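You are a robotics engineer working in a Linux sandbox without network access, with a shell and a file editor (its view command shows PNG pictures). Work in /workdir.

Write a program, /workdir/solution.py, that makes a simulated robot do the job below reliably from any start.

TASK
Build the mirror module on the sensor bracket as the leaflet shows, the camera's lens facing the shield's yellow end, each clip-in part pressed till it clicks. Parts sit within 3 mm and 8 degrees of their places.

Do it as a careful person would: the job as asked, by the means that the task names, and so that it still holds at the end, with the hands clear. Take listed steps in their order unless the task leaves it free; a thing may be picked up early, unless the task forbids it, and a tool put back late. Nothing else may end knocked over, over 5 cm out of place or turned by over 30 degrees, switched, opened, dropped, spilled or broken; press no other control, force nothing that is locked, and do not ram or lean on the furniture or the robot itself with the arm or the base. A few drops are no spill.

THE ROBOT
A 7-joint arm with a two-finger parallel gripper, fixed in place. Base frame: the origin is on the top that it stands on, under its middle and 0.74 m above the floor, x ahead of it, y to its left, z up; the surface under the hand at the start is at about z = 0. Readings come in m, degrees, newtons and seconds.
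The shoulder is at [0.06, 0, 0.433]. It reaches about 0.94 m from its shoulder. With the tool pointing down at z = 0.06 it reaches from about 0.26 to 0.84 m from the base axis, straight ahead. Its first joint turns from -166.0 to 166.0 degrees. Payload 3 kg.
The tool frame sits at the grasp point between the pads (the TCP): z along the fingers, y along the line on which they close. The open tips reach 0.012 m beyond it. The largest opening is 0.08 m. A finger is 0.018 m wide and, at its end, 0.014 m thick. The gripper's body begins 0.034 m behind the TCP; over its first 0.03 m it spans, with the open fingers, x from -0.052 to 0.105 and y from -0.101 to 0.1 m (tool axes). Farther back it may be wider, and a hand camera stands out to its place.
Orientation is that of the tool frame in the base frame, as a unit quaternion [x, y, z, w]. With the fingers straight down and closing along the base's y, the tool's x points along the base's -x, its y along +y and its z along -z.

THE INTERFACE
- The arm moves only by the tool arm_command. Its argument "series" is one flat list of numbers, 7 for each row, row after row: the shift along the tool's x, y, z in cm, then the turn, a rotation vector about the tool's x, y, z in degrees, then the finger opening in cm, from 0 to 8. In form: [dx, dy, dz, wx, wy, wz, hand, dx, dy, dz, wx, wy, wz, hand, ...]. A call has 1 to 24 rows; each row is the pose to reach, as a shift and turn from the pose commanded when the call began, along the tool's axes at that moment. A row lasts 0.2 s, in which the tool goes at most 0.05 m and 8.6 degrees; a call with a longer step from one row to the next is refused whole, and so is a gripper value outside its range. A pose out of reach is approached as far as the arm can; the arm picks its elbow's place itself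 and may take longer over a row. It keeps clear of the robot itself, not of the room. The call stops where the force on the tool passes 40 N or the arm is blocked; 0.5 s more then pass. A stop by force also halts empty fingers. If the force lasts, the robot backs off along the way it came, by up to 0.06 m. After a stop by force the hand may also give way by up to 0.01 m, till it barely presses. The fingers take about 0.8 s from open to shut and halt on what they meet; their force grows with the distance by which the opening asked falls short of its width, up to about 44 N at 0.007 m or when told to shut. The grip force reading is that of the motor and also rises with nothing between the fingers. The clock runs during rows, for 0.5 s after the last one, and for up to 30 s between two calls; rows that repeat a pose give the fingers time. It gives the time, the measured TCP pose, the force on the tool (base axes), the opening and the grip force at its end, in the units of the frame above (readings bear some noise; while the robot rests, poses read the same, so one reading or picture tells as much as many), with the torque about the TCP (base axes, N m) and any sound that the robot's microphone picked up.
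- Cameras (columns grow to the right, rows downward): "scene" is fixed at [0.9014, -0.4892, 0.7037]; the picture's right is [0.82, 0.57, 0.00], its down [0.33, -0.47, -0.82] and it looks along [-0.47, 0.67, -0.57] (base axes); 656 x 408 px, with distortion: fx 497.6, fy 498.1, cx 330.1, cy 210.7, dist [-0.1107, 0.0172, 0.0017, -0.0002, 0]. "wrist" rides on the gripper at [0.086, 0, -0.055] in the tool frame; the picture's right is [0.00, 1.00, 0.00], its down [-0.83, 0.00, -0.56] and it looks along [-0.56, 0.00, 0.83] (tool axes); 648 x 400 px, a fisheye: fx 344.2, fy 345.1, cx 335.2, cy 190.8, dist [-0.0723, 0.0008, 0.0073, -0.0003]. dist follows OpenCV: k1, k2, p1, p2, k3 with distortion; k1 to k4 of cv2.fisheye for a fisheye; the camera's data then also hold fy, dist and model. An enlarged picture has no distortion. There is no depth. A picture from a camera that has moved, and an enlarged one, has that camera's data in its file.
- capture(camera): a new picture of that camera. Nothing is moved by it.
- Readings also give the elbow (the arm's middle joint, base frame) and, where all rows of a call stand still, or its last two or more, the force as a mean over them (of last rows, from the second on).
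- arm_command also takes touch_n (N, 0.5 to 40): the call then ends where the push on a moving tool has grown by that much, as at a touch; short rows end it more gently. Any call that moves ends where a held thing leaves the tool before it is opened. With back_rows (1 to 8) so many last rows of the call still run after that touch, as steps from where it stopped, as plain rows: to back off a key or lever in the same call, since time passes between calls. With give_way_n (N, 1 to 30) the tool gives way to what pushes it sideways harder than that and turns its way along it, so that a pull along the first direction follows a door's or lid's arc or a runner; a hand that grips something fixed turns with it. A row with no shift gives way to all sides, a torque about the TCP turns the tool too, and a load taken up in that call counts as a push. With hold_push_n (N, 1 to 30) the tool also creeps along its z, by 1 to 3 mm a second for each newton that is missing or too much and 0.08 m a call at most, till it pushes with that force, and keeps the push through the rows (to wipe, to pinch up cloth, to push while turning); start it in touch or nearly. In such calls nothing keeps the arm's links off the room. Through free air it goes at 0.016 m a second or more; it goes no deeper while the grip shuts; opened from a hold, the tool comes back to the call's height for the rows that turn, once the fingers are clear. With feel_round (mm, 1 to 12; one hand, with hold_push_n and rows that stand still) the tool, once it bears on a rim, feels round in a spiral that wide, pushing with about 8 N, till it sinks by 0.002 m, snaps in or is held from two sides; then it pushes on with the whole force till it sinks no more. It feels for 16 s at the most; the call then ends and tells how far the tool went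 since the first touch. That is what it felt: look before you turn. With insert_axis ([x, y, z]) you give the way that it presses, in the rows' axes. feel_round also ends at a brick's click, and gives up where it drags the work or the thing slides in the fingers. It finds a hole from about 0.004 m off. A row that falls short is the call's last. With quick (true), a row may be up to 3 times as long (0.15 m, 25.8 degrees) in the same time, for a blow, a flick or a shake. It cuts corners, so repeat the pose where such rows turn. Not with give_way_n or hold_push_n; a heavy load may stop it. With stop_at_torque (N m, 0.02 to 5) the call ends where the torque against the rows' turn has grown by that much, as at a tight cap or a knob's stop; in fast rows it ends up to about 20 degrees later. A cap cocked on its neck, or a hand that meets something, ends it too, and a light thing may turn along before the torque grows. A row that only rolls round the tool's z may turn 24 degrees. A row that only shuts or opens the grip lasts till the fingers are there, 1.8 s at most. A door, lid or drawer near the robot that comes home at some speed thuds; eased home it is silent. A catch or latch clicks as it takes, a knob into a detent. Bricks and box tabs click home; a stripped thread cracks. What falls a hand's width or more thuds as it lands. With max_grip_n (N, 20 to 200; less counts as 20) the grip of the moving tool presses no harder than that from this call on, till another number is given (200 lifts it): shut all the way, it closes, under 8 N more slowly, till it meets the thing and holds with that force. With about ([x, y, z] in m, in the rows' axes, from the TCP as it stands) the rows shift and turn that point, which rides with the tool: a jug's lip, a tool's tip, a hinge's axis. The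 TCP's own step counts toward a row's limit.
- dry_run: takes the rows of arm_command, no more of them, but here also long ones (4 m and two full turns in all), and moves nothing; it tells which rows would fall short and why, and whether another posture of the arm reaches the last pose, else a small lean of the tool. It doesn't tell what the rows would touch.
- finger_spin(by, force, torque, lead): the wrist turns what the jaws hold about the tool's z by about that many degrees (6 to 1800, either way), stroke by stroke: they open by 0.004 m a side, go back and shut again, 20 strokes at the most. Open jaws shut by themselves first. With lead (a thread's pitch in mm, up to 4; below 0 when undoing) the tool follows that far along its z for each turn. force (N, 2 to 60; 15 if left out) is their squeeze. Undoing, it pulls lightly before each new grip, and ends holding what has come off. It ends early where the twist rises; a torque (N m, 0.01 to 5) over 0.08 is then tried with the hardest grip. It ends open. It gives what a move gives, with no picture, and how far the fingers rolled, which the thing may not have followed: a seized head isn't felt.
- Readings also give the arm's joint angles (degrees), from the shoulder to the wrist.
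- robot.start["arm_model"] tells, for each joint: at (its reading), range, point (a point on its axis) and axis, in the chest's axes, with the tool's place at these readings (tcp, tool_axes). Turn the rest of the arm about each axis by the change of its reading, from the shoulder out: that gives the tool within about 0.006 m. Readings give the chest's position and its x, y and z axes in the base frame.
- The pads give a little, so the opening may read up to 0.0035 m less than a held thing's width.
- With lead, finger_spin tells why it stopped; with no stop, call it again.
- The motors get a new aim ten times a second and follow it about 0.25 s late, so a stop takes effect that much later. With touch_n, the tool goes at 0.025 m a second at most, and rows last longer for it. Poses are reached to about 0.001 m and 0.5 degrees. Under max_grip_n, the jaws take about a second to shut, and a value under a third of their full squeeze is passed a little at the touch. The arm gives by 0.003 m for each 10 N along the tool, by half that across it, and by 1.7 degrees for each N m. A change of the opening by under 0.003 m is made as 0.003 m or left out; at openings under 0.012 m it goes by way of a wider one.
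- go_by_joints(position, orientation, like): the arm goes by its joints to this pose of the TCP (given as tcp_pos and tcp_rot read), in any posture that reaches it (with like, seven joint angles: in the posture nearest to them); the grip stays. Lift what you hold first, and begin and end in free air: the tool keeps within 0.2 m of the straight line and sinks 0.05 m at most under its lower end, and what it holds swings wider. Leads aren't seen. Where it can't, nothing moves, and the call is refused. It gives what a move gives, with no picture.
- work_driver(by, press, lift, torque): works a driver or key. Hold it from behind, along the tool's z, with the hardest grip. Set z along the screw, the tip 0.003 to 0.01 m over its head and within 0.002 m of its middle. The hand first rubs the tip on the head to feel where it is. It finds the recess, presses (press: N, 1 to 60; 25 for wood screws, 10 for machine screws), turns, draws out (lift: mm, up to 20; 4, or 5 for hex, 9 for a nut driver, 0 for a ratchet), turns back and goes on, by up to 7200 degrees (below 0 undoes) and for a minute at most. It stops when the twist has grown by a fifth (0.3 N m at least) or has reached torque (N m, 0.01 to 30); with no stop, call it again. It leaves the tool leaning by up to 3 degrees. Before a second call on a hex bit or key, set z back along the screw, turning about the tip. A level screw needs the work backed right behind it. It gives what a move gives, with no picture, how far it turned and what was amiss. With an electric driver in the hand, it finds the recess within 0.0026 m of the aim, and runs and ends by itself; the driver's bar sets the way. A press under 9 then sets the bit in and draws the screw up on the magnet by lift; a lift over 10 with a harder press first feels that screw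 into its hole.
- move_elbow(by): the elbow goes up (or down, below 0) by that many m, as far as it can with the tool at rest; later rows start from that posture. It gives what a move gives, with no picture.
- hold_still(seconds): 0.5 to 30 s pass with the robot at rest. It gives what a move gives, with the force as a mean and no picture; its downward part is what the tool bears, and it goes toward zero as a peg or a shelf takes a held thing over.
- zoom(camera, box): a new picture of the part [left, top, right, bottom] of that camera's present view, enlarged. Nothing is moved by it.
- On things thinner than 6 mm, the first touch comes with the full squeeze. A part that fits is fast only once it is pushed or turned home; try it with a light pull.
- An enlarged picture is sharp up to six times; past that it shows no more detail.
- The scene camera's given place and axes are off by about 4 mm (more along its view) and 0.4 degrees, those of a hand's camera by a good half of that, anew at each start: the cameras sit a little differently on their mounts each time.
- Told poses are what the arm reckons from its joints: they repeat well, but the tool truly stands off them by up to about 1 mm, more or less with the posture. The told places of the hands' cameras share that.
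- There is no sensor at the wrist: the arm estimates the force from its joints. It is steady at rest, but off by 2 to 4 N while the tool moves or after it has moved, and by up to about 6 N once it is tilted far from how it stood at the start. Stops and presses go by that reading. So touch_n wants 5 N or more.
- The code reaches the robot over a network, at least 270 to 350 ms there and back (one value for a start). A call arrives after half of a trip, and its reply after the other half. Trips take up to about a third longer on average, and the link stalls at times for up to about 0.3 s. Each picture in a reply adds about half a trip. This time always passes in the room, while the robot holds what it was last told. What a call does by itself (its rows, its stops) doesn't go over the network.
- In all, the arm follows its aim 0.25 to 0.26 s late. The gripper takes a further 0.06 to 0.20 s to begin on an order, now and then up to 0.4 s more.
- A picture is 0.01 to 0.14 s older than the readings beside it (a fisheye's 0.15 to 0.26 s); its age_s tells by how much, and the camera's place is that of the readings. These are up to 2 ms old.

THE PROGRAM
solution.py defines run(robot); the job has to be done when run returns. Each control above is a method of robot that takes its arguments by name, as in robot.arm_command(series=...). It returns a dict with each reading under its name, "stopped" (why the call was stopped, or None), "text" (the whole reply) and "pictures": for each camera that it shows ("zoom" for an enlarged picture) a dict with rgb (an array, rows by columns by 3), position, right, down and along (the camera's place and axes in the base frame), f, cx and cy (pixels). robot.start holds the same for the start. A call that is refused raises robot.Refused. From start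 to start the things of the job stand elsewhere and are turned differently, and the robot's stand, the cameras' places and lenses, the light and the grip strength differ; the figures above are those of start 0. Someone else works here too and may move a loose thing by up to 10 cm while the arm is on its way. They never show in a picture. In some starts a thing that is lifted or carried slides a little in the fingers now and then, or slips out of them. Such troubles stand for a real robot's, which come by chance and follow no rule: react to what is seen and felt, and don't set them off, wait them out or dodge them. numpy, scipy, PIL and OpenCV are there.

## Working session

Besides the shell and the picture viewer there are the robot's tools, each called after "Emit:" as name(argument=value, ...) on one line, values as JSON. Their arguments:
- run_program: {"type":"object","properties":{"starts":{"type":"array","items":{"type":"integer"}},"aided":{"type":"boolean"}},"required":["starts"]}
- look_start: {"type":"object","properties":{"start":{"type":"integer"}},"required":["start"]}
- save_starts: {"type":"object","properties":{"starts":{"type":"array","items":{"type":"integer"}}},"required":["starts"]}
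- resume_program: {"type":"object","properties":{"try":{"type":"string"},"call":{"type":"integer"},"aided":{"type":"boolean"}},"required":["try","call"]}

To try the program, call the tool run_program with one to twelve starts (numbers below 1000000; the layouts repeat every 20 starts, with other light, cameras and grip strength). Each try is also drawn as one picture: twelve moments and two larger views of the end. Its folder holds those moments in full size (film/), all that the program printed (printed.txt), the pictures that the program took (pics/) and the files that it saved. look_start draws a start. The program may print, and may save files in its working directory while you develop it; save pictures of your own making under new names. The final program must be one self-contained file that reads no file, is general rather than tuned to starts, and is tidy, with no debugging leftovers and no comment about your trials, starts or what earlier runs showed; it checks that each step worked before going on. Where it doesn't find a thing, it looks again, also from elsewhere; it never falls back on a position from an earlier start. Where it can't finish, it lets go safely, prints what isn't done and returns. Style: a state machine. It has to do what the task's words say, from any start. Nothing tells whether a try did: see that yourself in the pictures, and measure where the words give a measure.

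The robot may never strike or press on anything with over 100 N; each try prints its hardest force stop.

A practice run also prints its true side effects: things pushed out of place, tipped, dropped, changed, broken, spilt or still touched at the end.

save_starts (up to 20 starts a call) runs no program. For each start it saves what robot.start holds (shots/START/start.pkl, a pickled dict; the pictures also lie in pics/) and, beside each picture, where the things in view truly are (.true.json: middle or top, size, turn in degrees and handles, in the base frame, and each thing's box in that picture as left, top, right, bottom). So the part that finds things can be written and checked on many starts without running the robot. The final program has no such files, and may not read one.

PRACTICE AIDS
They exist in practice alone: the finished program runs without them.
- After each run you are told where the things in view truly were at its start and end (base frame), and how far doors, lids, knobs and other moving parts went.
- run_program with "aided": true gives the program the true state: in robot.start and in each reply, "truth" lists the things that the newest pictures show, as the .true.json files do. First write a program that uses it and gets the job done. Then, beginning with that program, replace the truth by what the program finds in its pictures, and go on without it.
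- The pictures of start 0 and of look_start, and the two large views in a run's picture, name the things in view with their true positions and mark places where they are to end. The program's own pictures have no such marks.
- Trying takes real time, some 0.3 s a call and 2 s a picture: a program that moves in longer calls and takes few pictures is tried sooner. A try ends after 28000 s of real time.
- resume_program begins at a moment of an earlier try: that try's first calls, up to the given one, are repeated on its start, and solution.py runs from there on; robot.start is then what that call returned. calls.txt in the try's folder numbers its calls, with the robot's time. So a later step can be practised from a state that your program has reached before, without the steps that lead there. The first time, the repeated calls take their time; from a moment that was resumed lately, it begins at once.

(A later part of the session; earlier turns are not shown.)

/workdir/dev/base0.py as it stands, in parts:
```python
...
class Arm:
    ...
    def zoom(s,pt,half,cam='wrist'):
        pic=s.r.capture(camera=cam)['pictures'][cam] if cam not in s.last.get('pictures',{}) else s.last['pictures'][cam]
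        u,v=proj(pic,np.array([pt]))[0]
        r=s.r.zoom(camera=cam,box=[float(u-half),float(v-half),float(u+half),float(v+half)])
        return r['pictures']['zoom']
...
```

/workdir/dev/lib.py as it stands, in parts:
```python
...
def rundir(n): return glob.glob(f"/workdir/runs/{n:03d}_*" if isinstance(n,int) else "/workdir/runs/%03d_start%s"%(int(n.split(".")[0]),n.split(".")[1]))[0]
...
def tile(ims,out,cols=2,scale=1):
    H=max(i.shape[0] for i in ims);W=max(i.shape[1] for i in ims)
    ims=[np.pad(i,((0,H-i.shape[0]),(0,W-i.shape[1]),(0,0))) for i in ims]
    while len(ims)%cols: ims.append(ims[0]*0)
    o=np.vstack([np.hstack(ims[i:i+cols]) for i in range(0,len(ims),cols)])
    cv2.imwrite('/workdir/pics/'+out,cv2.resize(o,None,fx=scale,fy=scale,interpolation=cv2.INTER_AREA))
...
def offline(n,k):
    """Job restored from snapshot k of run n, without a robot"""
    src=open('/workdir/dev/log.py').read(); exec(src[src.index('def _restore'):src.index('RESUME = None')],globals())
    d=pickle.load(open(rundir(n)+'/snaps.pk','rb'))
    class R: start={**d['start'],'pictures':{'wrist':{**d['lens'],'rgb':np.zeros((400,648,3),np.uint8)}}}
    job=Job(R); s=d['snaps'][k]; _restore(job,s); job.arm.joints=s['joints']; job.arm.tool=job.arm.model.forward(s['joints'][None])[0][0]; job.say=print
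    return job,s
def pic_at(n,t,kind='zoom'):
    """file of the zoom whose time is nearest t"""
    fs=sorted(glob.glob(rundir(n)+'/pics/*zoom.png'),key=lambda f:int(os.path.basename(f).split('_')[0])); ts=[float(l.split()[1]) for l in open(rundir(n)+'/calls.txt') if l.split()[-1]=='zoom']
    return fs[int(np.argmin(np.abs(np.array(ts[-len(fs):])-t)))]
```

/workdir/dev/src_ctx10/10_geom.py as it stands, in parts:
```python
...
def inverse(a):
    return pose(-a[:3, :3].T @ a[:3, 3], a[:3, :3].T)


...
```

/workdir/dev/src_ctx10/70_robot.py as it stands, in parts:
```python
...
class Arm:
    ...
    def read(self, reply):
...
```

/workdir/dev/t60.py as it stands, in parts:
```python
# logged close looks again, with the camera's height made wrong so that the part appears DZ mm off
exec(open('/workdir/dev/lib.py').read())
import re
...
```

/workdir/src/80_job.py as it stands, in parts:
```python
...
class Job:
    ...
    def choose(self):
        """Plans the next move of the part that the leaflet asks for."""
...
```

Emit:
run_program(starts=[78,131,115,140,141,142], aided=false)

```text
start 78: the program ran to its end; ended at 978 s after 450 calls; force stops 0; side effects: none; picture: runs/044_start78/film.png
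truly, at the start (base frame, m): sensor lens middle [0.418, -0.323, 0.006], turned 100.0 degrees; glare shield middle [0.282, -0.078, 0.011], turned 103.0 degrees; lane camera middle [0.236, 0.202, 0.011], turned -89.0 degrees; light sensor middle [0.651, -0.236, 0.008], turned -140.0 degrees; humidity sensor middle [0.708, -0.415, 0.009], turned 60.0 degrees; sensor cover middle [0.318, -0.243, 0.018], turned -125.0 degrees; sensor cover middle [0.266, 0.062, 0.018], turned -163.0 degrees; mirror stem middle [0.718, -0.18, 0.012], turned 24.0 degrees; mirror head middle [0.819, -0.34, 0.013], turned 96.0 degrees; leaflet middle [0.638, 0.123, 0.133], turned -50.0 degrees
truly, at the end (base frame, m): sensor cover middle [0.554, -0.129, 0.04], turned 135.0 degrees; sensor cover middle [0.493, -0.069, 0.04], turned -45.0 degrees; mirror stem middle [0.455, -0.168, 0.053], turned 135.0 degrees; mirror head middle [0.455, -0.168, 0.088], turned 135.0 degrees; leaflet middle [0.638, 0.123, 0.133], turned -50.0 degrees
The mirror module is built.
step 9

start 131: the program ran to its end; ended at 616 s after 305 calls; force stops 0; side effects: none; picture: runs/044_start131/film.png
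truly, at the start (base frame, m): sensor lens middle [0.605, 0.143, 0.006], turned 42.0 degrees; glare shield middle [0.297, 0.07, 0.011], turned 16.0 degrees; lane camera middle [0.367, 0.105, 0.011], turned 104.0 degrees; light sensor middle [0.442, 0.074, 0.008], turned 116.0 degrees; humidity sensor middle [0.691, -0.005, 0.009], turned -77.0 degrees; sensor cover middle [0.244, 0.26, 0.018], turned 149.0 degrees; sensor cover middle [0.066, 0.28, 0.018], turned -67.0 degrees; mirror stem middle [0.597, 0.245, 0.012], turned 18.0 degrees; mirror head middle [0.813, 0.357, 0.013], turned 72.0 degrees
truly, at the end (base frame, m): sensor cover middle [0.397, 0.3, 0.04], turned 180.0 degrees; sensor cover middle [0.483, 0.3, 0.04], turned 0.0 degrees; mirror stem middle [0.44, 0.203, 0.053], turned 0.0 degrees; mirror head middle [0.44, 0.203, 0.087], turned 180.0 degrees; leaflet middle [0.453, 0.539, 0.133], turned -11.0 degrees
The mirror module is built.
step 9

start 115: the program ran to its end; ended at 1139 s after 502 calls; force stops 0; side effects: none; picture: runs/044_start115/film.png
truly, at the start (base frame, m): sensor lens middle [0.025, -0.393, 0.006], turned 136.0 degrees; glare shield middle [0.645, -0.342, 0.011], turned -11.0 degrees; lane camera middle [0.612, -0.158, 0.011], turned -166.0 degrees; light sensor middle [0.282, -0.069, 0.008], turned -87.0 degrees; humidity sensor middle [0.295, -0.009, 0.009], turned 107.0 degrees; sensor cover middle [0.699, -0.211, 0.018], turned -4.0 degrees; sensor cover middle [0.838, -0.279, 0.018], turned 170.0 degrees; mirror head middle [0.21, -0.295, 0.013], turned -38.0 degrees
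truly, at the end (base frame, m): sensor cover middle [0.503, -0.3, 0.04], turned 0.0 degrees; sensor cover middle [0.417, -0.3, 0.04], turned 0.0 degrees; mirror stem middle [0.46, -0.203, 0.053], turned 0.0 degrees; mirror head middle [0.46, -0.203, 0.087], turned 0.0 degrees; leaflet middle [0.436, -0.523, 0.133], turned -180.0 degrees
The mirror module is built.
step 9

start 140: the program ran to its end; ended at 663 s after 316 calls; force stops 0; side effects: none; picture: runs/044_start140/film.png
truly, at the start (base frame, m): sensor lens middle [0.592, -0.004, 0.006], turned 158.0 degrees; glare shield middle [0.208, 0.146, 0.011], turned -179.0 degrees; lane camera middle [0.328, 0.084, 0.011], turned 33.0 degrees; light sensor middle [0.623, 0.239, 0.008], turned -10.0 degrees; humidity sensor middle [0.65, 0.139, 0.009], turned -119.0 degrees; sensor cover middle [0.198, 0.287, 0.018], turned -71.0 degrees; sensor cover middle [0.024, 0.38, 0.018], turned 3.0 degrees; mirror stem middle [0.542, 0.148, 0.012], turned 114.0 degrees; mirror head middle [0.675, 0.35, 0.013], turned -170.0 degrees; leaflet middle [0.442, 0.595, 0.133], turned -4.0 degrees
truly, at the end (base frame, m): sensor cover middle [0.397, 0.3, 0.04], turned -180.0 degrees; sensor cover middle [0.483, 0.3, 0.04], turned 0.0 degrees; mirror stem middle [0.44, 0.203, 0.053], turned -180.0 degrees; mirror head middle [0.44, 0.203, 0.087], turned 0.0 degrees; leaflet middle [0.442, 0.595, 0.133], turned -4.0 degrees
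The mirror module is built.
step 9

start 141: the program ran to its end; ended at 663 s after 303 calls; force stops 0; side effects: none; picture: runs/044_start141/film.png
truly, at the start (base frame, m): sensor lens middle [0.6, -0.231, 0.006], turned -44.0 degrees; glare shield middle [0.467, -0.325, 0.011], turned -113.0 degrees; lane camera middle [0.284, -0.095, 0.011], turned 2.0 degrees; light sensor middle [0.655, -0.406, 0.008], turned 114.0 degrees; humidity sensor middle [0.524, -0.407, 0.009], turned 56.0 degrees; sensor cover middle [0.329, 0.034, 0.018], turned -43.0 degrees; sensor cover middle [0.211, 0.177, 0.018], turned -124.0 degrees; mirror stem middle [0.669, -0.202, 0.012], turned -114.0 degrees; mirror head middle [0.627, -0.515, 0.013], turned 133.0 degrees
truly, at the end (base frame, m): sensor cover middle [0.493, -0.069, 0.04], turned -45.0 degrees; sensor cover middle [0.554, -0.129, 0.04], turned -45.0 degrees; mirror stem middle [0.455, -0.168, 0.053], turned 135.0 degrees; mirror head middle [0.455, -0.168, 0.087], turned -45.0 degrees; leaflet middle [0.732, 0.016, 0.133], turned -36.0 degrees
The mirror module is built.
step 9

start 142: the program ran to its end; ended at 650 s after 306 calls; force stops 0; side effects: none; picture: runs/044_start142/film.png
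truly, at the start (base frame, m): sensor lens middle [0.643, -0.516, 0.006], turned 90.0 degrees; glare shield middle [0.309, -0.169, 0.011], turned 13.0 degrees; lane camera middle [0.339, 0.099, 0.011], turned 9.0 degrees; light sensor middle [0.659, -0.139, 0.008], turned -48.0 degrees; humidity sensor middle [0.782, -0.104, 0.009], turned 46.0 degrees; sensor cover middle [0.225, 0.014, 0.018], turned -56.0 degrees; sensor cover middle [0.226, 0.267, 0.018], turned -66.0 degrees; mirror stem middle [0.582, -0.204, 0.012], turned -83.0 degrees; mirror head middle [0.598, -0.399, 0.013], turned 53.0 degrees; leaflet middle [0.638, 0.172, 0.133], turned -63.0 degrees
truly, at the end (base frame, m): sensor cover middle [0.483, -0.059, 0.04], turned -45.0 degrees; sensor cover middle [0.422, 0.002, 0.04], turned 135.0 degrees; mirror stem middle [0.384, -0.097, 0.053], turned -45.0 degrees; mirror head middle [0.384, -0.097, 0.088], turned 135.0 degrees; leaflet middle [0.638, 0.172, 0.133], turned -63.0 degrees
The mirror module is built.
step 9
```

```bash
cd /workdir; grep -h calibrated runs/044*/log.txt | cut -c1-100; for r in 78 115; do echo "--- $r"; grep -E "== |LOST|examine [a-z].*share|look \[.* 0\.[0-5][0-9]$|Traceback|failed|NO ROUTE|replan" runs/044_start$r/log.txt | sed -E 's/look \[.*\]/look/; s/stopped in row.*//; s/cost ([0-9.]+) //' | cut -c1-105; done; for r in 131 140 141 142; do echo "--- $r"; grep -E "LOST|look \[.* 0\.[0-5][0-9]$|Traceback|failed|NO ROUTE" runs/044_start$r/log.txt | cut -c1-100; done
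```

```text
  29 calibrated 0.76 [ 460.13 -274.67] 179.82 [ 1.04 -1.02 -1.26] [0.14 0.22 0.15]
  36 calibrated 0.74 [439.3  274.35] -0.04 [ 0.82 -0.24  0.35] [-0.08  0.12 -0.09]
  30 calibrated 0.66 [440.28 275.05] 0.11 [-0.54  0.05 -3.62] [-0.18  0.05 -0.08]
  34 calibrated 0.67 [ 504.69 -116.58] -45.03 [ 0.28 -2.13 -4.63] [-0.16 -0.08 -0.13]
  29 calibrated 0.76 [435.29 -46.48] -44.74 [ 1.88  0.32 -2.21] [-0.34  0.04 -0.07]
  30 calibrated 0.75 [ 505.34 -117.26] -44.77 [ 0.47  1.82 -7.98] [-0.35  0.22 -0.04]
--- 78
 105 == lane camera: w 36 lean 18 > 18 seat True tilt 0 > 0
 117 == lane camera: w 36 lean 24 > 24 seat True tilt 0 > 0
 136    NO ROUTE snap 2
 136   LOST at [0.36 0.14 0.09] the held thing left the tool; the commanded pose is now the measured one
 164   examine lane camera [0.4  0.08 0.  ] r 0.03 views 3 share 0.73 [0.4  0.08 0.01] tilt 179
 164 == lane camera: w 36 lean 42 > 36 seat False tilt 179 > 102
 203   LOST at [0.44 0.06 0.07] 
 231   examine lane camera [0.45 0.05 0.  ] r 0.03 views 3 share 0.67 [0.45 0.05 0.03] tilt 90
 231 == lane camera: w 36 lean 12 > 54 seat False tilt 90 > 24
 301   examine lane camera [ 0.34 -0.4   0.02] r 0.03 views 3 share 0.84 [ 0.34 -0.4   0.01] tilt 0
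 301 == lane camera: w 36 lean 0 > 0 seat True tilt 0 > 0
 350 == glare shield: w 36 lean 12 > 12 seat True tilt 0 > 0
 374    NO ROUTE snap 14
 374   LOST at [ 0.32 -0.08  0.09] the held thing left the tool; the commanded pose is now the measured o
 408   examine glare shield [ 0.28 -0.08  0.  ] r 0.03 views 3 share 0.92 [ 0.28 -0.08  0.01] tilt 0
 408 == glare shield: w 36 lean 12 > 12 seat True tilt 0 > 0
 462 == humidity sensor: w 18 lean 0 > 0 seat True tilt 0 > 0
 516 == sensor lens: w 32 lean 0 > 0 seat True tilt 0 > 0
 560 == light sensor: w 40 lean 0 > 0 seat True tilt 0 > 0
 605 == sensor cover: w 56 lean 24 > 24 seat True tilt 0 > 0
 659 == sensor cover: w 56 lean 0 > 0 seat True tilt 0 > 0
 714 == mirror stem: w 18 lean 27 > 66 seat False tilt 93 > 0
 755 == mirror stem: w 18 lean 0 > 0 seat True tilt 0 > 0
 804 == mirror head: w 56 lean 18 > 18 seat False tilt 0 > 0
 846 == mirror head: w 56 lean 0 > 0 seat True tilt 0 > 0
 870    NO ROUTE snap 36
 870   LOST at [ 0.52 -0.32  0.13] the held thing left the tool; the commanded pose is now the measured o
 896   examine mirror head [ 0.51 -0.32  0.  ] r 0.12 views 3 share 0.79 [ 0.52 -0.32  0.01] tilt 0
 924   examine mirror head [ 0.52 -0.32  0.01] r 0.02 views 3 share 0.77 [ 0.52 -0.32  0.01] tilt 0
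 924 == mirror head: w 56 lean 0 > 0 seat True tilt 0 > 0
--- 115
  94 == lane camera: w 36 lean 0 > 0 seat True tilt 0 > 0
 149 == glare shield: w 36 lean 0 > 0 seat True tilt 0 > 0
 202 == humidity sensor: w 28 lean 6 > 6 seat True tilt 0 > 0
 252 == sensor lens: w 32 lean 0 > 0 seat True tilt 0 > 0
 296 == light sensor: w 40 lean 12 > 12 seat True tilt 0 > 0
 341 == sensor cover: w 56 lean 0 > 0 seat True tilt 0 > 0
 390 == sensor cover: w 0 lean 24 > 24 seat False tilt 0 > 0
 447   look 0.37
 497 == sensor cover: w 0 lean 16 > 16 seat False tilt 0 > 0
 508   look 0.36
 617   examine sensor cover [ 0.84 -0.21  0.  ] r 0.08 views 3 share 0.89 [ 0.84 -0.22  0.02] tilt 180
 640   examine sensor cover [ 0.84 -0.22  0.02] r 0.02 views 3 share 0.76 [ 0.84 -0.22  0.02] tilt 177
 640 == sensor cover: w 0 lean 16 > 16 seat False tilt 177 > 177
 695   look 0.58
 695 == sensor cover: w 56 lean 36 > 54 seat False tilt 177 > 90
 722   look 0.59
 771   examine sensor cover [0.54 0.   0.07] r 0.03 views 3 share 0.86 [0.54 0.01 0.07] tilt 90
 771 == sensor cover: w 56 lean 48 > 42 seat False tilt 90 > 0
 841   examine sensor cover [0.54 0.   0.02] r 0.03 views 3 share 0.89 [0.54 0.   0.02] tilt 0
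 841 == sensor cover: w 56 lean 0 > 0 seat True tilt 0 > 0
 929 == mirror stem: w 0 lean 46 > 46 seat False tilt 93 > 93
 942   look 0.58
 984   look 0.58
 984 == mirror stem: w 18 lean 51 > 42 seat False tilt 93 > 0
1028 == mirror stem: w 18 lean 0 > 0 seat True tilt 0 > 0
1081 == mirror head: w 56 lean 0 > 0 seat True tilt 0 > 0
--- 131
--- 140
 490   look [0.46, 0.46, 0.13, 0.19, 0.11, np.float64(0.54)] 0.54
--- 141
 258   grasp failed None (np.float64(0.0004675395804552276), np.float64(0.06798275984799708))
--- 142
```

```bash
cd /workdir && awk '$1>=390 && $1<=700 || /^      \[(39|4|5|6)/' runs/044_start115/log.txt | grep -v "survey\|snap" | cut -c1-150 | head -40; echo; grep -A7 " 490   look" runs/044_start140/log.txt | cut -c1-140; python3 - <<'E'
exec(open('/workdir/dev/lib.py').read())
ims=[]
for tag,a,b in (('44.115',395,530),('44.140',485,505)):
    d=rundir(tag); key=lambda f:int(os.path.basename(f).split('_')[0])
    F=sorted(glob.glob(d+'/pics/*zoom.png'),key=key); T=[float(l.split()[1]) for l in open(d+'/calls.txt') if l.split()[3]=='zoom']
    for f,t in zip(F,T):
        if a<t<b:
            im=cv2.resize(cv2.imread(f),(300,300)); cv2.putText(im,f'{tag} {t:.0f}',(2,16),0,0.6,(0,0,255),1); ims.append(im)
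tile(ims[:15],'c115.png',5)
E
grep -h "drag end" runs/03[6-9]*/log.txt runs/04*/log.txt | wc -l;  grep -A3 "drag end" runs/03[1-9]*/log.txt runs/04*/log.txt | grep "look" | awk '$NF<0.5' | cut -c1-140
```

```text
 390   seat 0.77 [ 0.24 -0.16  0.18] [0.15 0.08 0.03]
 390   check 0.87 [0.1  0.1  0.16] [-0.16 -0.02 -0.02]
 390 == sensor cover: cost 0.6 w 0 lean 24 > 24 seat False tilt 0 > 0
 402   look [0.94, 0.94, 0.14, 0.94, 0.14] 0.94
 402     moved [0.59 0.76 0.02] 0.0
 414   drag touch [ 0.81 -0.21 -5.85] [ 1.4 -0.8  3.1]
 442   drag end [  0.13   0.41 -38.42] [0.3 1.  5.5]
 447   look [0.05, 0.05, 0.02, 0.06, 0.02, 0.37] 0.37
 454    mirror stem=0.22 sensor cover=0.42
 460    mirror stem=0.23 sensor cover=0.30
 466    mirror stem=0.26 sensor cover=0.33
 473    mirror stem=0.34 sensor cover=0.34
 480    mirror stem=0.35 sensor cover=0.37
 497    mirror stem=0.40 sensor cover=0.63
 497 == sensor cover: cost 0.3 w 0 lean 16 > 16 seat False tilt 0 > 0
 508   look [0.36, 0.36, 0.08, 0.36, 0.08, 0.36] 0.36
 515    mirror stem=0.23 sensor cover=0.47
 521    mirror stem=0.21 sensor cover=0.47
 527    mirror stem=0.29 sensor cover=0.47
 533    mirror stem=0.30 sensor cover=0.49
 538    mirror stem=0.27 sensor cover=0.44
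 545    mirror stem=0.38 sensor cover=0.38
 565    mirror stem=0.28 sensor cover=0.38
 594    leads [(0.3, array([ 0.46, -0.27]), 0.14), (np.float64(0.0), array([ 0.84, -0.21]), np.float64(0.075)), (np.float64(0.18), array([ 0.98, -0.33
 617   examine sensor cover [ 0.84 -0.21  0.  ] r 0.08 views 3 share 0.89 [ 0.84 -0.22  0.02] tilt 180
 640   examine sensor cover [ 0.84 -0.22  0.02] r 0.02 views 3 share 0.76 [ 0.84 -0.22  0.02] tilt 177
 640 == sensor cover: cost 0.3 w 0 lean 16 > 16 seat False tilt 177 > 177
 651   look [0.85, 0.85] 0.85
 651     moved [-0.68  0.15  0.75] 0.1
 664   drag touch [  0.33  -0.03 -17.39] [-1.2  0.6  1. ]
 691   drag end [  0.27  -0.31 -35.43] [-2.2  1.3  6. ]
 695   look [0.27, 0.58] 0.58
 695     moved [11.13 -5.86 -1.4 ] 2.4
 695 == sensor cover: cost 12.5 w 56 lean 36 > 54 seat False tilt 177 > 90

 490   look [0.46, 0.46, 0.13, 0.19, 0.11, np.float64(0.54)] 0.54
 490     moved [ 0.76  0.22 -0.12] 0.0
 501   grasp off [ 0.04  0.44 -0.84] width 59.9
 510   in hand 0.52 [-0.14  0.29  0.76] [-0.05 -0.17  0.12] snap 18
 515   set down [ 1.02 -0.09 -0.11] [-1. -1.  0.]
 518 -- snap 19 call 250
 518 == mirror stem: cost 5.8 w 18 lean 51 > 42 seat False tilt 93 > 0
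 526   look [0.67, 0.67, 0.13, 0.26, 0.16, np.float64(0.73)] 0.73
22
runs/035_start74/log.txt- 399   look [0.06, 0.09] 0.09
runs/035_start78/log.txt- 441   look [0.1, 0.06] 0.10
runs/039_start93/log.txt- 326   look [0.01, 0.01] 0.01
runs/044_start115/log.txt- 447   look [0.05, 0.05, 0.02, 0.06, 0.02, 0.37] 0.37
```

View /workdir/pics/c115.png

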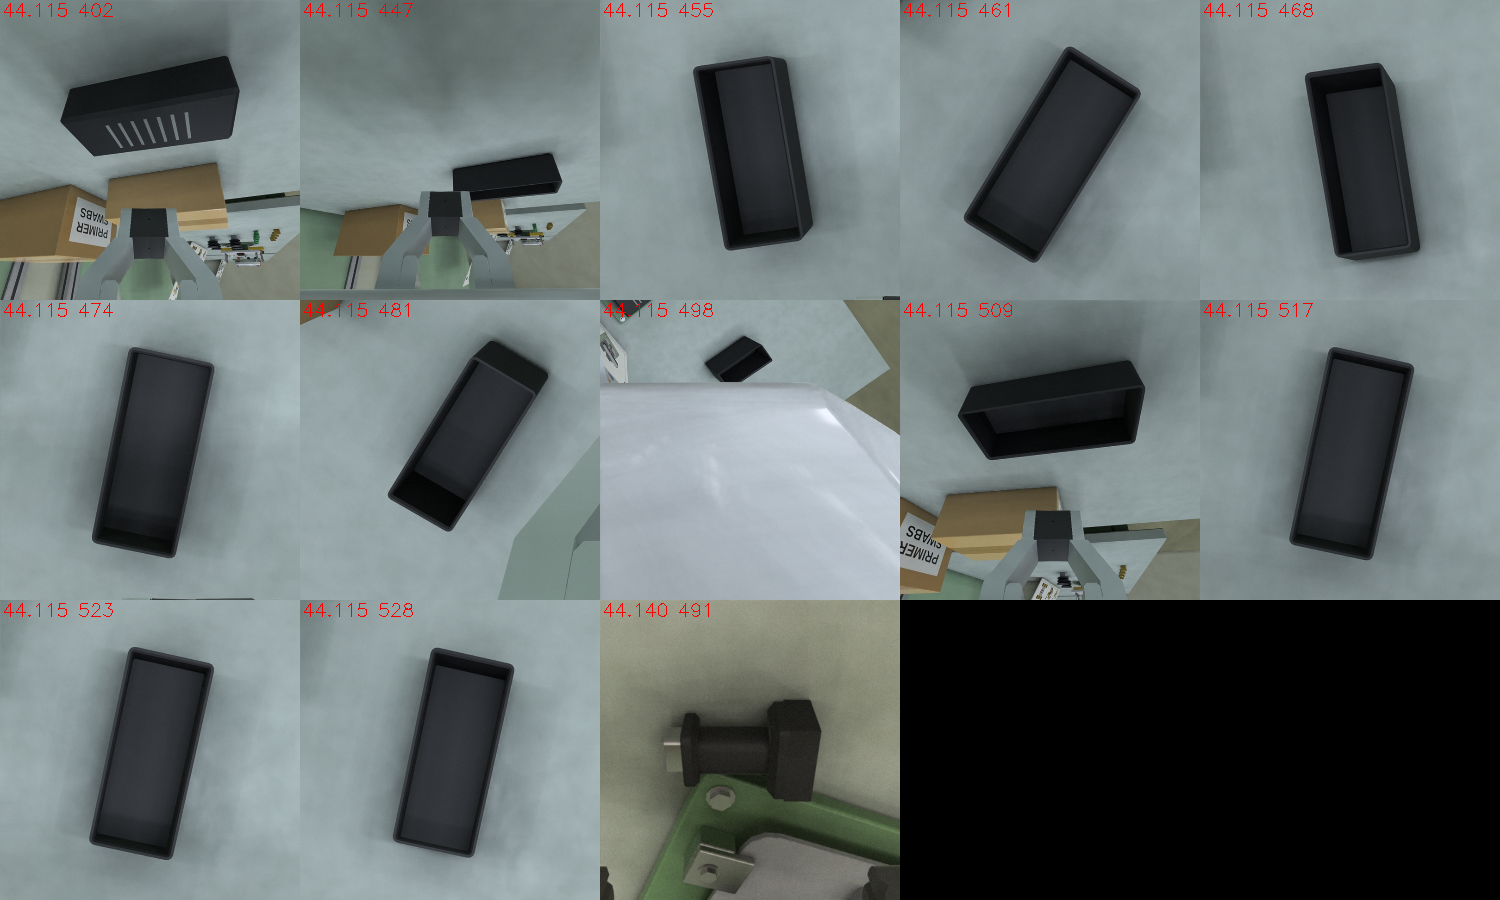

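```bash
cd /workdir && sed -n '/def drags/,/def press_stop/p' src/60_plan.py; sed -n '/def pushing/,/^$/p;/def bear(/,/^$/p;/def line/,/^$/p' src/70_robot.py; for f in runs/02[4-9]*/log.txt runs/03*/log.txt runs/04*/log.txt; do awk -v r=$(basename $(dirname $f)) '/== /{k=$3" "$4" lean "$10" tilt "$16} /drag touch/{t=$0; sub(/.*touch/,"",t)} /drag end/{e=$0; sub(/.*end/,"",e); getline l; n=split(l,a," "); getline m; sub(/.*moved/,"",m); print r,k,t,e,a[n],substr(m,1,28)}' $f; done | sed 's/_start/./; s/  */ /g' | cut -c1-170
```

```text
    def drags(self, part):
        """Ways to draw a part over the bench by the fingertips, those to the handiest places first."""
        grips, others = self.touches(part, (0, 0.4, -0.4, 0.75, -0.75)), self.room.things(but=part)
        start = self.station(part, part.where, grips, lifted=False)
        order = np.argsort(start.costs + grips.costs)[:np.isfinite(start.costs).sum()][:150]
        spots, from_cartons = self.room.bench.bare_spots(0.03), self.room.bench.from_cartons
        shifts = [length * turn([0, 0, way])[:, 0] for way in range(0, 360, 15) for length in (0.04, 0.07, 0.1, 0.14)]
        shifts.sort(key=lambda shift: self.awkwardness(part, pose(shift) @ part.where) + 3 * np.linalg.norm(shift))
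        lying = apply(part.where, skin(part.kind.shape))
        room = min(self.room.clearance(lying[None], 0, others, False)[0], 4 * MM) - MM
        for shift in shifts[:60] if len(order) else ():
            steps = poses(np.linspace(0.125, 1, 8)[:, None] * shift)
            swept, end = apply(steps, lying), apply(steps[-1] @ part.where, part.kind.shape.middle)
            if (self.room.clearance(swept, 0, others, False).min() < room
                    or from_cartons(swept.reshape(-1, 3)).min() < min(from_cartons(lying).min() - 5 * MM, 0)
                    or np.linalg.norm((spots - end)[:, :2], axis=1).min() > 0.03):
                continue
            index, joints = order, start.joints[order]
            for step in steps[[0, 2, 4, 7]]:
                tools = step @ start.tools[index]
                joints, done = self.model.solve(tools, joints)
                done &= self.room.for_hand(tools, 0, others) > 0
                done &= self.room.for_links(self.model.forward(joints), others) > 0
                index, joints = index[done], joints[done]
            if len(index):
                pick = start.stop(grips, index[0])
                put = pick._replace(where=steps[-1] @ pick.where, tool=steps[-1] @ pick.tool)
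                yield Move(start.costs[index[0]], 0, -PLAY, pick, put)

    def drag_move(self, part):
        """The first drag that ends where the part can be taken, or else the one to the handiest place."""
        moves = list(itertools.islice(self.drags(part), 12))
        grips = part.kind.all_grips if part.fallen else part.kind.grips
        useful = (move for move in moves if np.isfinite(self.any_way_round(part, move.put.where, grips).costs).any())
        return next(itertools.chain(useful, moves), None)
    def line(self, goal, stride=0.02, **options):
        """Goes straight to a pose.  Tells whether it went there without a stop."""
        while True:
            change = inverse(self.tool) @ goal
            distance, angle = gap(self.tool, goal)
            count = int(max(distance / stride, angle / 6)) + 1
            shares = np.minimum(np.arange(1, min(count + 4, 24) + 1) / count, 1)        # the last rows let it settle
            if not self.rows(shares[:, None] * np.r_[change[:3, 3] * 100, turn_of(change)], **options):
                return False
            if count <= 21 or gap(self.tool, goal)[0] > distance - stride:
                return gap(self.tool, goal)[0] < 0.004

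    def bear(self, force):
        """Shifts the aim so that the tool, which is in touch with something, bears about this force."""
        shift = self.tool[:3, :3].T @ ((self.force - force) * GIVE)
        self.rows(np.minimum(np.arange(1, 7) / 3, 1)[:, None] * np.r_[shift * 100, 0, 0, 0])

    def pushing(self, force, way):
        """Options that keep up a push along a direction of the base frame."""
        return {"hold_push_n": force, "insert_axis": (self.tool[:3, :3].T @ way).tolist()}

024.15 sensor cover: lean 24 tilt 0 [ 0.6 -0.57 -2.71] [-2.2 1.7 -1.4] [ 1.89 -0.09 -2.72] [-1.2 0.7 6.8] 0.96 [ 1.19 0.36 -0.08] 0.0
024.17 sensor cover: lean 32 tilt 0 [ 0.77 -0.23 -2.23] [-0.9 -1.4 2.1] [-0.18 0.77 -2.25] [ 0.2 -0.1 5.6] 0.93 [2.99 2.36 0.1 ] 0.8
025.15 mirror stem: lean 46 tilt 93 [-0.38 -0.13 -9.96] [-1. 0.2 5. ] [ -0.89 -0.48 -10.23] [-0.1 0.9 6.6] 0.55 [-0.44 1.91 -0.19] 0.4
026.20 glare shield: lean 8 tilt 0 [ 0.1 0.28 -4.26] [-1.3 -2.5 -1.5] [-34.17 -0.47 -3.83] [-0.7 -4.1 4.6] 0.89 [-39.89 0.51 -0.53] 0.2
026.20 sensor cover: lean 0 tilt 0 [-0.44 -0.07 -2.57] [ 0. -1.8 -1.8] [-1.36 0.91 -2.3 ] [-3. -0.2 6.4] 0.86 [-0.82 0.34 -0.02] 1.6
026.23 sensor cover: lean 8 tilt 180 [ 0.34 -0.09 -10.18] [-0.2 1.9 0.8] [ 0.55 0.79 -33.67] [0.5 0.2 4.5] 0.50 [-1.94 -2.32 0.07] 3.3
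027.20 glare shield: lean 8 tilt 0 [-0.41 0.02 -3.63] [-2.7 -1.7 3.3] [-37.27 -0.17 -2.03] [-0.1 -1.2 -1.5] 0.90 [-38.01 -0.22 -0.47] 0.6
028.20 glare shield: lean 8 tilt 0 [-0.01 -0.69 -3.67] [-1.5 -3.4 6. ] [-37.57 0.03 -1.83] [ 0.5 -0.4 -1.3] 0.89 [-40.31 1.1 -0.54] 1.1
030.20 glare shield: lean 8 tilt 0 [-0.05 -0.12 -3.76] [-0.3 -1.5 5. ] [-0.27 0.03 -3.63] [-1.9 -2.7 5.3] 0.90 [-0.07 -0.03 0.15] 0.1
031.40 sensor cover: lean 0 tilt 0 [-0.5 0.06 -2.13] [-0.8 -3.2 7.6] [ 0.11 -0.23 -1.9 ] [-2.9 -3.3 6. ] 0.84 [-2.73 -0.38 0.23] 0.5
031.46 mirror head: lean 24 tilt 0 [ 1.01 0.17 -2.89] [ 0. -0.6 2.6] [ 1.51 0.42 -2.12] [ 3.9 -0.2 6.1] 0.71 [9.63 3.05 0.91] 0.4
031.49 sensor cover: lean 32 tilt 0 [ 0.12 0.77 -2.43] [ 1. -1.8 3.8] [-0.04 0.63 -2.54] [-0.1 -3.8 8.7] 0.77 [-5.6 -2.16 -0.2 ] 0.3
032.49 sensor cover: lean 32 tilt 0 [ 0.02 0.53 -2.55] [-0.8 -3.3 6.1] [ 0.3 -0.56 -2.55] [-0.8 -2.8 5. ] 0.78 [-6.11 -4.5 -0.07] 0.0
032.50 sensor cover: lean 16 tilt 0 [-0.63 -0.12 -2.75] [-0.9 -0.1 3. ] [-0.58 -0.05 -2.22] [-2.9 -0.5 8. ] 0.85 [0.12 0.08 0.15] 0.1
032.55 sensor cover: lean 24 tilt 0 [ 0.74 -0.39 -2.5 ] [-1.1 -1. 1.9] [ 0.57 -0.68 -2.32] [ 3. -2.4 5.5] 0.95 [-1.53 0.09 0.16] 0.3
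032.55 mirror stem: lean 46 tilt 93 [ 0.03 0.28 -9.58] [ 3. -1.1 5.1] [ 0.6 0.26 -9.73] [4. 4.6 7. ] 0.59 [0.46 0.31 0.11] 0.2
032.57 sensor cover: lean 32 tilt 0 [ 0.79 0.41 -2.3 ] [ 0.5 -1.5 1.1] [ 1.4 0.47 -2.35] [ 3.5 -0.6 6.4] 0.92 [-0.64 -0.74 -0.03] 0.2
034.60 sensor cover: lean 0 tilt 0 [ 0.29 -0.2 -2.57] [ 0.5 -1.7 5.5] [-0.3 0.15 -2.4 ] [-3.8 1.4 4.6] 0.88 [-0.36 -0.31 -0.01] 0.6
034.66 mirror head: lean 24 tilt 0 [ 0.36 0.19 -2.46] [-0.1 -1.2 3.8] [-0.55 -0.2 -2.12] [0.6 0.3 5.7] 0.81 [3.48 0.86 0.41] 2.3
034.69 light sensor: lean 0 tilt 180 [ 0.08 0.05 -3.03] [ 1. -0.1 1.6] [ 0.14 -0.57 -2.89] [-0.2 0.8 5.8] 0.71 [ 0.31 -0.51 -0.38] 0.0
035.69 sensor cover: lean 32 tilt 0 [ 0.05 -0.13 -2.32] [0.2 0.8 5.1] [ 0.24 -0.01 -2.65] [-0.8 -2.3 4.8] 0.96 [-2.7 -5.7 -0.08] 0.7
035.70 sensor cover: lean 16 tilt 0 [ 0.22 -0.09 -2.03] [-0.1 -1. 7.1] [ 0.53 -0.11 -2.12] [-0.2 -0.7 4.8] 0.95 [-0.37 -0.35 0.02] 0.4
035.70 sensor cover: lean 16 tilt 0 [ 0.23 -0.37 -1.85] [ 0.6 -1.4 6.1] [-0.03 -0.6 -1.92] [ 1. -1.1 5.3] 0.95 [ 0.4 -0.34 -0.01] 0.0
035.70 sensor cover: lean 0 tilt 0 [-0.7 0.62 -2.01] [0.5 1.9 4.1] [ 0.04 0.2 -1.9 ] [-0.2 -0.3 5.5] 0.86 [-2.01 0.48 -0.15] 0.2
035.74 glare shield: lean 14 tilt 1 [ 0.39 -0.45 -8.99] [-0.4 0.8 2.1] [-29.08 16.63 -7.39] [ 1.9 -1.4 -0.4] 0.09 399 survey: 4514 open, wort
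035.74 glare shield: lean 14 tilt 0 [ 0.17 0.72 -6.09] [-1.1 0.7 2.7] [-0.28 0.75 -5.88] [-2.5 2.5 5.7] 0.75 [-1.09 0.4 0.78] 0.3
035.74 glare shield: lean 12 tilt 0 [-0.02 0.37 -5.08] [-0.5 1.3 1.6] [-0.41 0.49 -5.14] [-5.1 1.1 5.5] 0.89 [-0.51 1. 0.08] 0.3
035.75 sensor cover: lean 24 tilt 0 [ 0.49 -0.01 -2.38] [1.6 1.1 3.9] [ 0.91 -0.5 -2.72] [3.2 2.2 5.5] 0.96 [ 0.7 -0.7 0.12] 0.3
035.75 mirror stem: lean 46 tilt 93 [-0.5 -0.31 -9.81] [ 2.5 -0.6 3.7] [-0.32 -1.72 -9.93] [0.4 1.2 7. ] 0.56 [-0.04 -0.37 0.02] 0.1
035.77 sensor cover: lean 32 tilt 0 [ 0.17 0.11 -2.4 ] [-0.4 1.3 4.9] [ 0.91 0.16 -1.85] [ 3. -0.2 5.7] 0.98 [ 0.08 -0.18 0.53] 0.2
035.78 glare shield: lean 56 tilt 123 [ 0.16 -0.14 -15.74] [-0.3 1.2 -0.3] [ 0.39 -1.16 -48.26] [ 0.8 -0.1 5.2] 0.10 441 survey: 4637 open, wort
036.80 sensor cover: lean 0 tilt 0 [-0.01 -0.23 -2.66] [ 0.6 -1. 3.2] [-0.17 -0.57 -2.2 ] [-3.2 0.4 6.1] 0.86 [-0.3 -0.99 0.36] 0.3
036.86 mirror head: lean 24 tilt 0 [-0.24 -0.33 -2.17] [ 0.6 -0.2 -1.2] [-1.1 -0.41 -2.62] [ 0.4 -0.2 4.9] 0.75 [-0.72 -0.36 -0.01] 0.7
036.89 sensor cover: lean 32 tilt 0 [-0.03 0.42 -2.9 ] [ 1.2 -0.3 1.7] [ 0.19 0.66 -2.95] [ 0.6 -2.1 5.3] 0.97 [-2.63 -3.48 0.24] 0.0
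037.82 humidity sensor: lean 24 tilt 0 [ 0.84 -0.46 -1.9 ] [ 0.4 -2. 2.4] [ 1.04 0.17 -1.72] [ 1.2 -1.6 7.1] 0.92 [-1.38 0.68 0.47] 0.1
037.90 sensor cover: lean 16 tilt 0 [-0.4 0.05 -2.2 ] [ 0.2 -2.1 11. ] [-0.22 0.45 -2.12] [ 1.4 -0.4 5.2] 0.95 [-0.74 0.03 0.05] 0.1
037.95 sensor cover: lean 24 tilt 0 [ 0.04 0.14 -2.26] [0. 0.5 2.1] [ 0.72 -0.06 -2.22] [3.4 0.9 6.4] 0.96 [-0.35 -0.22 -0.1 ] 0.5
037.95 mirror stem: lean 46 tilt 93 [-0.12 -0.07 -9.09] [1.1 0.2 8.3] [-0.4 0.18 -8.93] [-0.7 0.9 5.7] 0.59 [-1.43 3.61 0.11] 0.5
037.97 sensor cover: lean 32 tilt 0 [ 0.47 0.81 -2.58] [ 0.2 -0.1 3.9] [ 0.39 0.37 -2.55] [2.5 1.5 6.3] 0.95 [-0.23 -0.18 -0.05] 0.6
038.100 sensor cover: lean 0 tilt 0 [-0.2 -0.51 -2.24] [ 0.5 -0.5 3.8] [ 0.29 -0.63 -2. ] [-2.8 -2.7 8.4] 0.85 [ 0.87 -0.44 0.19] 0.0
038.102 humidity sensor: lean 32 tilt 0 [ 0.35 -0.26 -2.41] [0.1 1.1 3.2] [ 0.94 -0.31 -2.45] [ 2.3 -2.1 5.8] 0.92 [ 0.85 0.01 -0.09] 0.4
038.106 mirror head: lean 24 tilt 0 [ 0.29 0.48 -2.17] [0.8 2.2 4.6] [-0.84 0.71 -1.72] [1. 0.3 4.7] 0.79 [27.17 7.46 0.12] 0.1
038.109 sensor cover: lean 24 tilt 0 [ 0.29 0.81 -2.18] [ 0.2 -2.3 5. ] [ 0.42 1.05 -2.22] [-0.7 -2.7 5.1] 0.88 [-2.05 -2.93 0.06] 0.2
038.110 sensor cover: lean 16 tilt 0 [ 0.28 -0.59 -1.68] [ 2.2 -2. 3.8] [ 0.78 -0.86 -1.92] [ 0.1 -3.7 6.2] 0.89 [ 1.32 -0.55 -0.18] 4.8
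038.115 sensor cover: lean 24 tilt 0 [ 0.45 -0.62 -2.52] [-0.4 1.1 3.5] [-0.2 -0.55 -2.82] [0.5 0.7 6.6] 0.96 [-1.35 -0.15 -0.11] 0.1
038.115 mirror stem: lean 46 tilt 93 [ 0.01 0.02 -9.38] [-1.6 1.1 4. ] [ 0.56 -0.34 -9.43] [1.4 1.9 6.7] 0.58 [0.25 0.14 0.11] 0.7
038.117 sensor cover: lean 32 tilt 0 [ 0.04 0.53 -2.74] [-1.8 1.3 2.9] [-0.64 0.27 -2.95] [-3.4 0.8 7. ] 0.95 [-0.14 0.32 0.11] 0.0
039.93 light sensor: lean 65 tilt 0 [-0.33 -0.03 -2.98] [-0.4 0.8 9.7] [-1.13 -0.28 -3.97] [-0.6 1.2 7.5] 0.01 326 survey: 4773 open, wort
044.115 sensor cover: lean 24 tilt 0 [ 0.81 -0.21 -5.85] [ 1.4 -0.8 3.1] [ 0.13 0.41 -38.42] [0.3 1. 5.5] 0.37 447 survey: 5086 open, wort
044.115 sensor cover: lean 16 tilt 177 [ 0.33 -0.03 -17.39] [-1.2 0.6 1. ] [ 0.27 -0.31 -35.43] [-2.2 1.3 6. ] 0.58 [11.13 -5.86 -1.4 ] 2.4
044.115 mirror stem: lean 46 tilt 93 [-0.16 -0.2 -9.2 ] [ 0.1 -0.6 1.9] [ 0.32 -1.42 -9.43] [ 0.9 -0.7 8.6] 0.58 [ 0.83 -0.79 0.32] 0.6
044.140 sensor cover: lean 0 tilt 0 [ 0.13 0.22 -2.46] [ 0.1 -2. 5.4] [ 1.26 -0.42 -2.4 ] [-1.9 -0.4 4.2] 0.85 [ 1.07 -1. 0.01] 0.1
044.142 humidity sensor: lean 32 tilt 0 [ 0.64 -0.83 -2.28] [-0.4 0.8 3.6] [ 0.36 -0.52 -1.95] [1.2 0.3 6.5] 0.93 [ 1.26 -0.4 0.18] 0.0
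```

```bash
cd /workdir && sed -n '/def touches/,/def drags/p' src/60_plan.py; grep -B2 "390 == " runs/044_start115/log.txt | head -3; grep -B1 "== sensor cover.* w 0" runs/038_start115/log.txt; grep -E "^ *(40|41|44)[0-9]? " runs/044_start115/log.txt | head -3; awk '$2>400 && $2<448' runs/044_start115/calls.txt | tr '\n' ';'; cat > dev/t61.py <<'E'
exec(open('/workdir/dev/lib.py').read())
for a in sys.argv[1:]:
    tag,k=a.split(':'); job,s=offline(tag,int(k)); job.robot=type('R',(),{'n':0}); job.choose(); m=job.move; w=m.pick.where
    g=inverse(w)@m.pick.tool
    print(a,job.part.kind.name,'tool in part',g[:3,3]*1000,'z',g[:3,2],'y',g[:3,1],'shift in part',w[:3,:3].T@(m.put.where-w)[:3,3]*1000)
E

```

```text
    def touches(self, part, shares):
        """Poses of the shut fingers just over the part, as grips, these shares of the way to its ends."""
        shape = part.kind.shape
        top, length = apply(part.where, shape.hull)[:, 2].max() + HOVER, np.argmax(shape.high - shape.low)
        ways = np.eye(3)[:2] if part.kind.round else [part.where[:3, length]]
        found = []
        for share, way in itertools.product(shares, ways):
            spot = apply(part.where, shape.middle) + share * (shape.high - shape.middle)[length] * way
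            tools = inverse(part.where) @ pose((*spot[:2], top)) @ TIPS
            found += [(tool, 0, -PLAY, 3 * abs(share) + cost) for tool, cost in zip(tools, 2 * np.abs(TIPS[:, 2, 1]))]
        return Grips.listed(found)

    def press_stop(self, part):
        """The best way to set the fingertips on the part's middle, or None."""
        grips = self.touches(part, [0])
        station = self.station(part, part.where, grips, lifted=False)
        return station.stop(grips, np.argmin(station.costs + grips.costs)) if np.isfinite(station.costs).any() else None

    def drags(self, part):
 390   check 0.87 [0.1  0.1  0.16] [-0.16 -0.02 -0.02]
 390 -- snap 12 call 184
 390 == sensor cover: cost 0.6 w 0 lean 24 > 24 seat False tilt 0 > 0
 394 -- snap 12 call 186
 394 == sensor cover: cost 0.6 w 0 lean 24 > 24 seat False tilt 0 > 0
 402   look [0.94, 0.94, 0.14, 0.94, 0.14] 0.94
 402     moved [0.59 0.76 0.02] 0.0
 414   drag touch [ 0.81 -0.21 -5.85] [ 1.4 -0.8  3.1]
186 400.4 s go_by_joints;187 401.8 s hold_still;188 402.2 s zoom;189 405.3 s arm_command;190 409.8 s arm_command;191 411.8 s arm_command;192 413.9 s arm_command;193 419.6 s arm_command;194 425.2 s arm_command;195 430.9 s arm_command;196 436.7 s arm_command;197 442.4 s arm_command;198 444.4 s arm_command;199 446.8 s arm_command;200 447.3 s zoom;
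```

```bash
cd /workdir && OMP_NUM_THREADS=1 python3 dev/t61.py 44.115:12 38.115:12; grep -n "^TIPS\|^HOVER\|^GIVE" -A3 src/*.py | head -20; ls runs/044_start115/film; grep -E "^ +\[4[0-4]" runs/044_start115/log.txt; grep -A9 "394 == " runs/038_start115/log.txt | cut -c1-100
```

```text
== sensor cover: cost 0.6 w 0 lean 24 > 24 seat False tilt 0 > 0
44.115:12 sensor cover tool in part [ 3.241 -0.813 53.123] z [ 0.395 -0.099 -0.914] y [ 0.243  0.97  -0.   ] shift in part [-139.45    12.403    0.   ]
== sensor cover: cost 0.6 w 0 lean 24 > 24 seat False tilt 0 > 0
38.115:12 sensor cover tool in part [ 3.24  -0.815 53.123] z [ 0.394 -0.099 -0.914] y [ 0.244  0.97  -0.   ] shift in part [-139.441   12.501    0.   ]
src/60_plan.py:7:HOVER = 2.5 * MM            # fingertips stop this far over a part before they feel for it
src/60_plan.py-8-WAY = 0.07                  # length of the straight way to and from a part
src/60_plan.py-9-FAIR, REGRIP = 3.0, 3.0     # the cost of a move that is good enough, and that of changing the grip
src/60_plan.py-10-
--
src/60_plan.py:21:TIPS = tip_poses()
src/60_plan.py-22-Stop = namedtuple("Stop", "where tool way joints seat")
src/60_plan.py-23-
src/60_plan.py-24-
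--
src/70_robot.py:5:GIVE = np.array([0.1, 0.1, 0.3]) * MM           # how far the arm yields to a newton, in the base's axes
src/70_robot.py-6-
src/70_robot.py-7-
src/70_robot.py-8-class Arm:
00_0s.png
01_35s.png
02_83s.png
03_127s.png
04_185s.png
05_259s.png
06_405s.png
07_563s.png
08_695s.png
09_826s.png
10_1024s.png
11_1139s.png
 394 == sensor cover: cost 0.6 w 0 lean 24 > 24 seat False tilt 0 > 0
 406   look [0.94, 0.94, 0.14, 0.94, 0.14] 0.94
 406     moved [0.32 0.31 0.  ] 0.1
 418   drag touch [ 0.45 -0.62 -2.52] [-0.4  1.1  3.5]
 442   drag end [-0.2  -0.55 -2.82] [0.5 0.7 6.6]
 447   look [0.96, 0.96, 0.13, 0.96, 0.13] 0.96
 447     moved [-1.35 -0.15 -0.11] 0.1
 447 -- snap 13 call 202
 447 == sensor cover: cost 0.0 w 56 lean 0 > 0 seat True tilt 0 > 0
 455   look [0.83, 0.83, 0.08, 0.83, 0.1] 0.83
```

```bash
cd /workdir && python3 - <<'E'
exec(open('/workdir/dev/lib.py').read())
tile([cv2.imread(f'runs/044_start115/film/{n}.png') for n in ('05_259s','06_405s','07_563s')],'f115.png',3,0.8)
E
```

```text
(no output)
```

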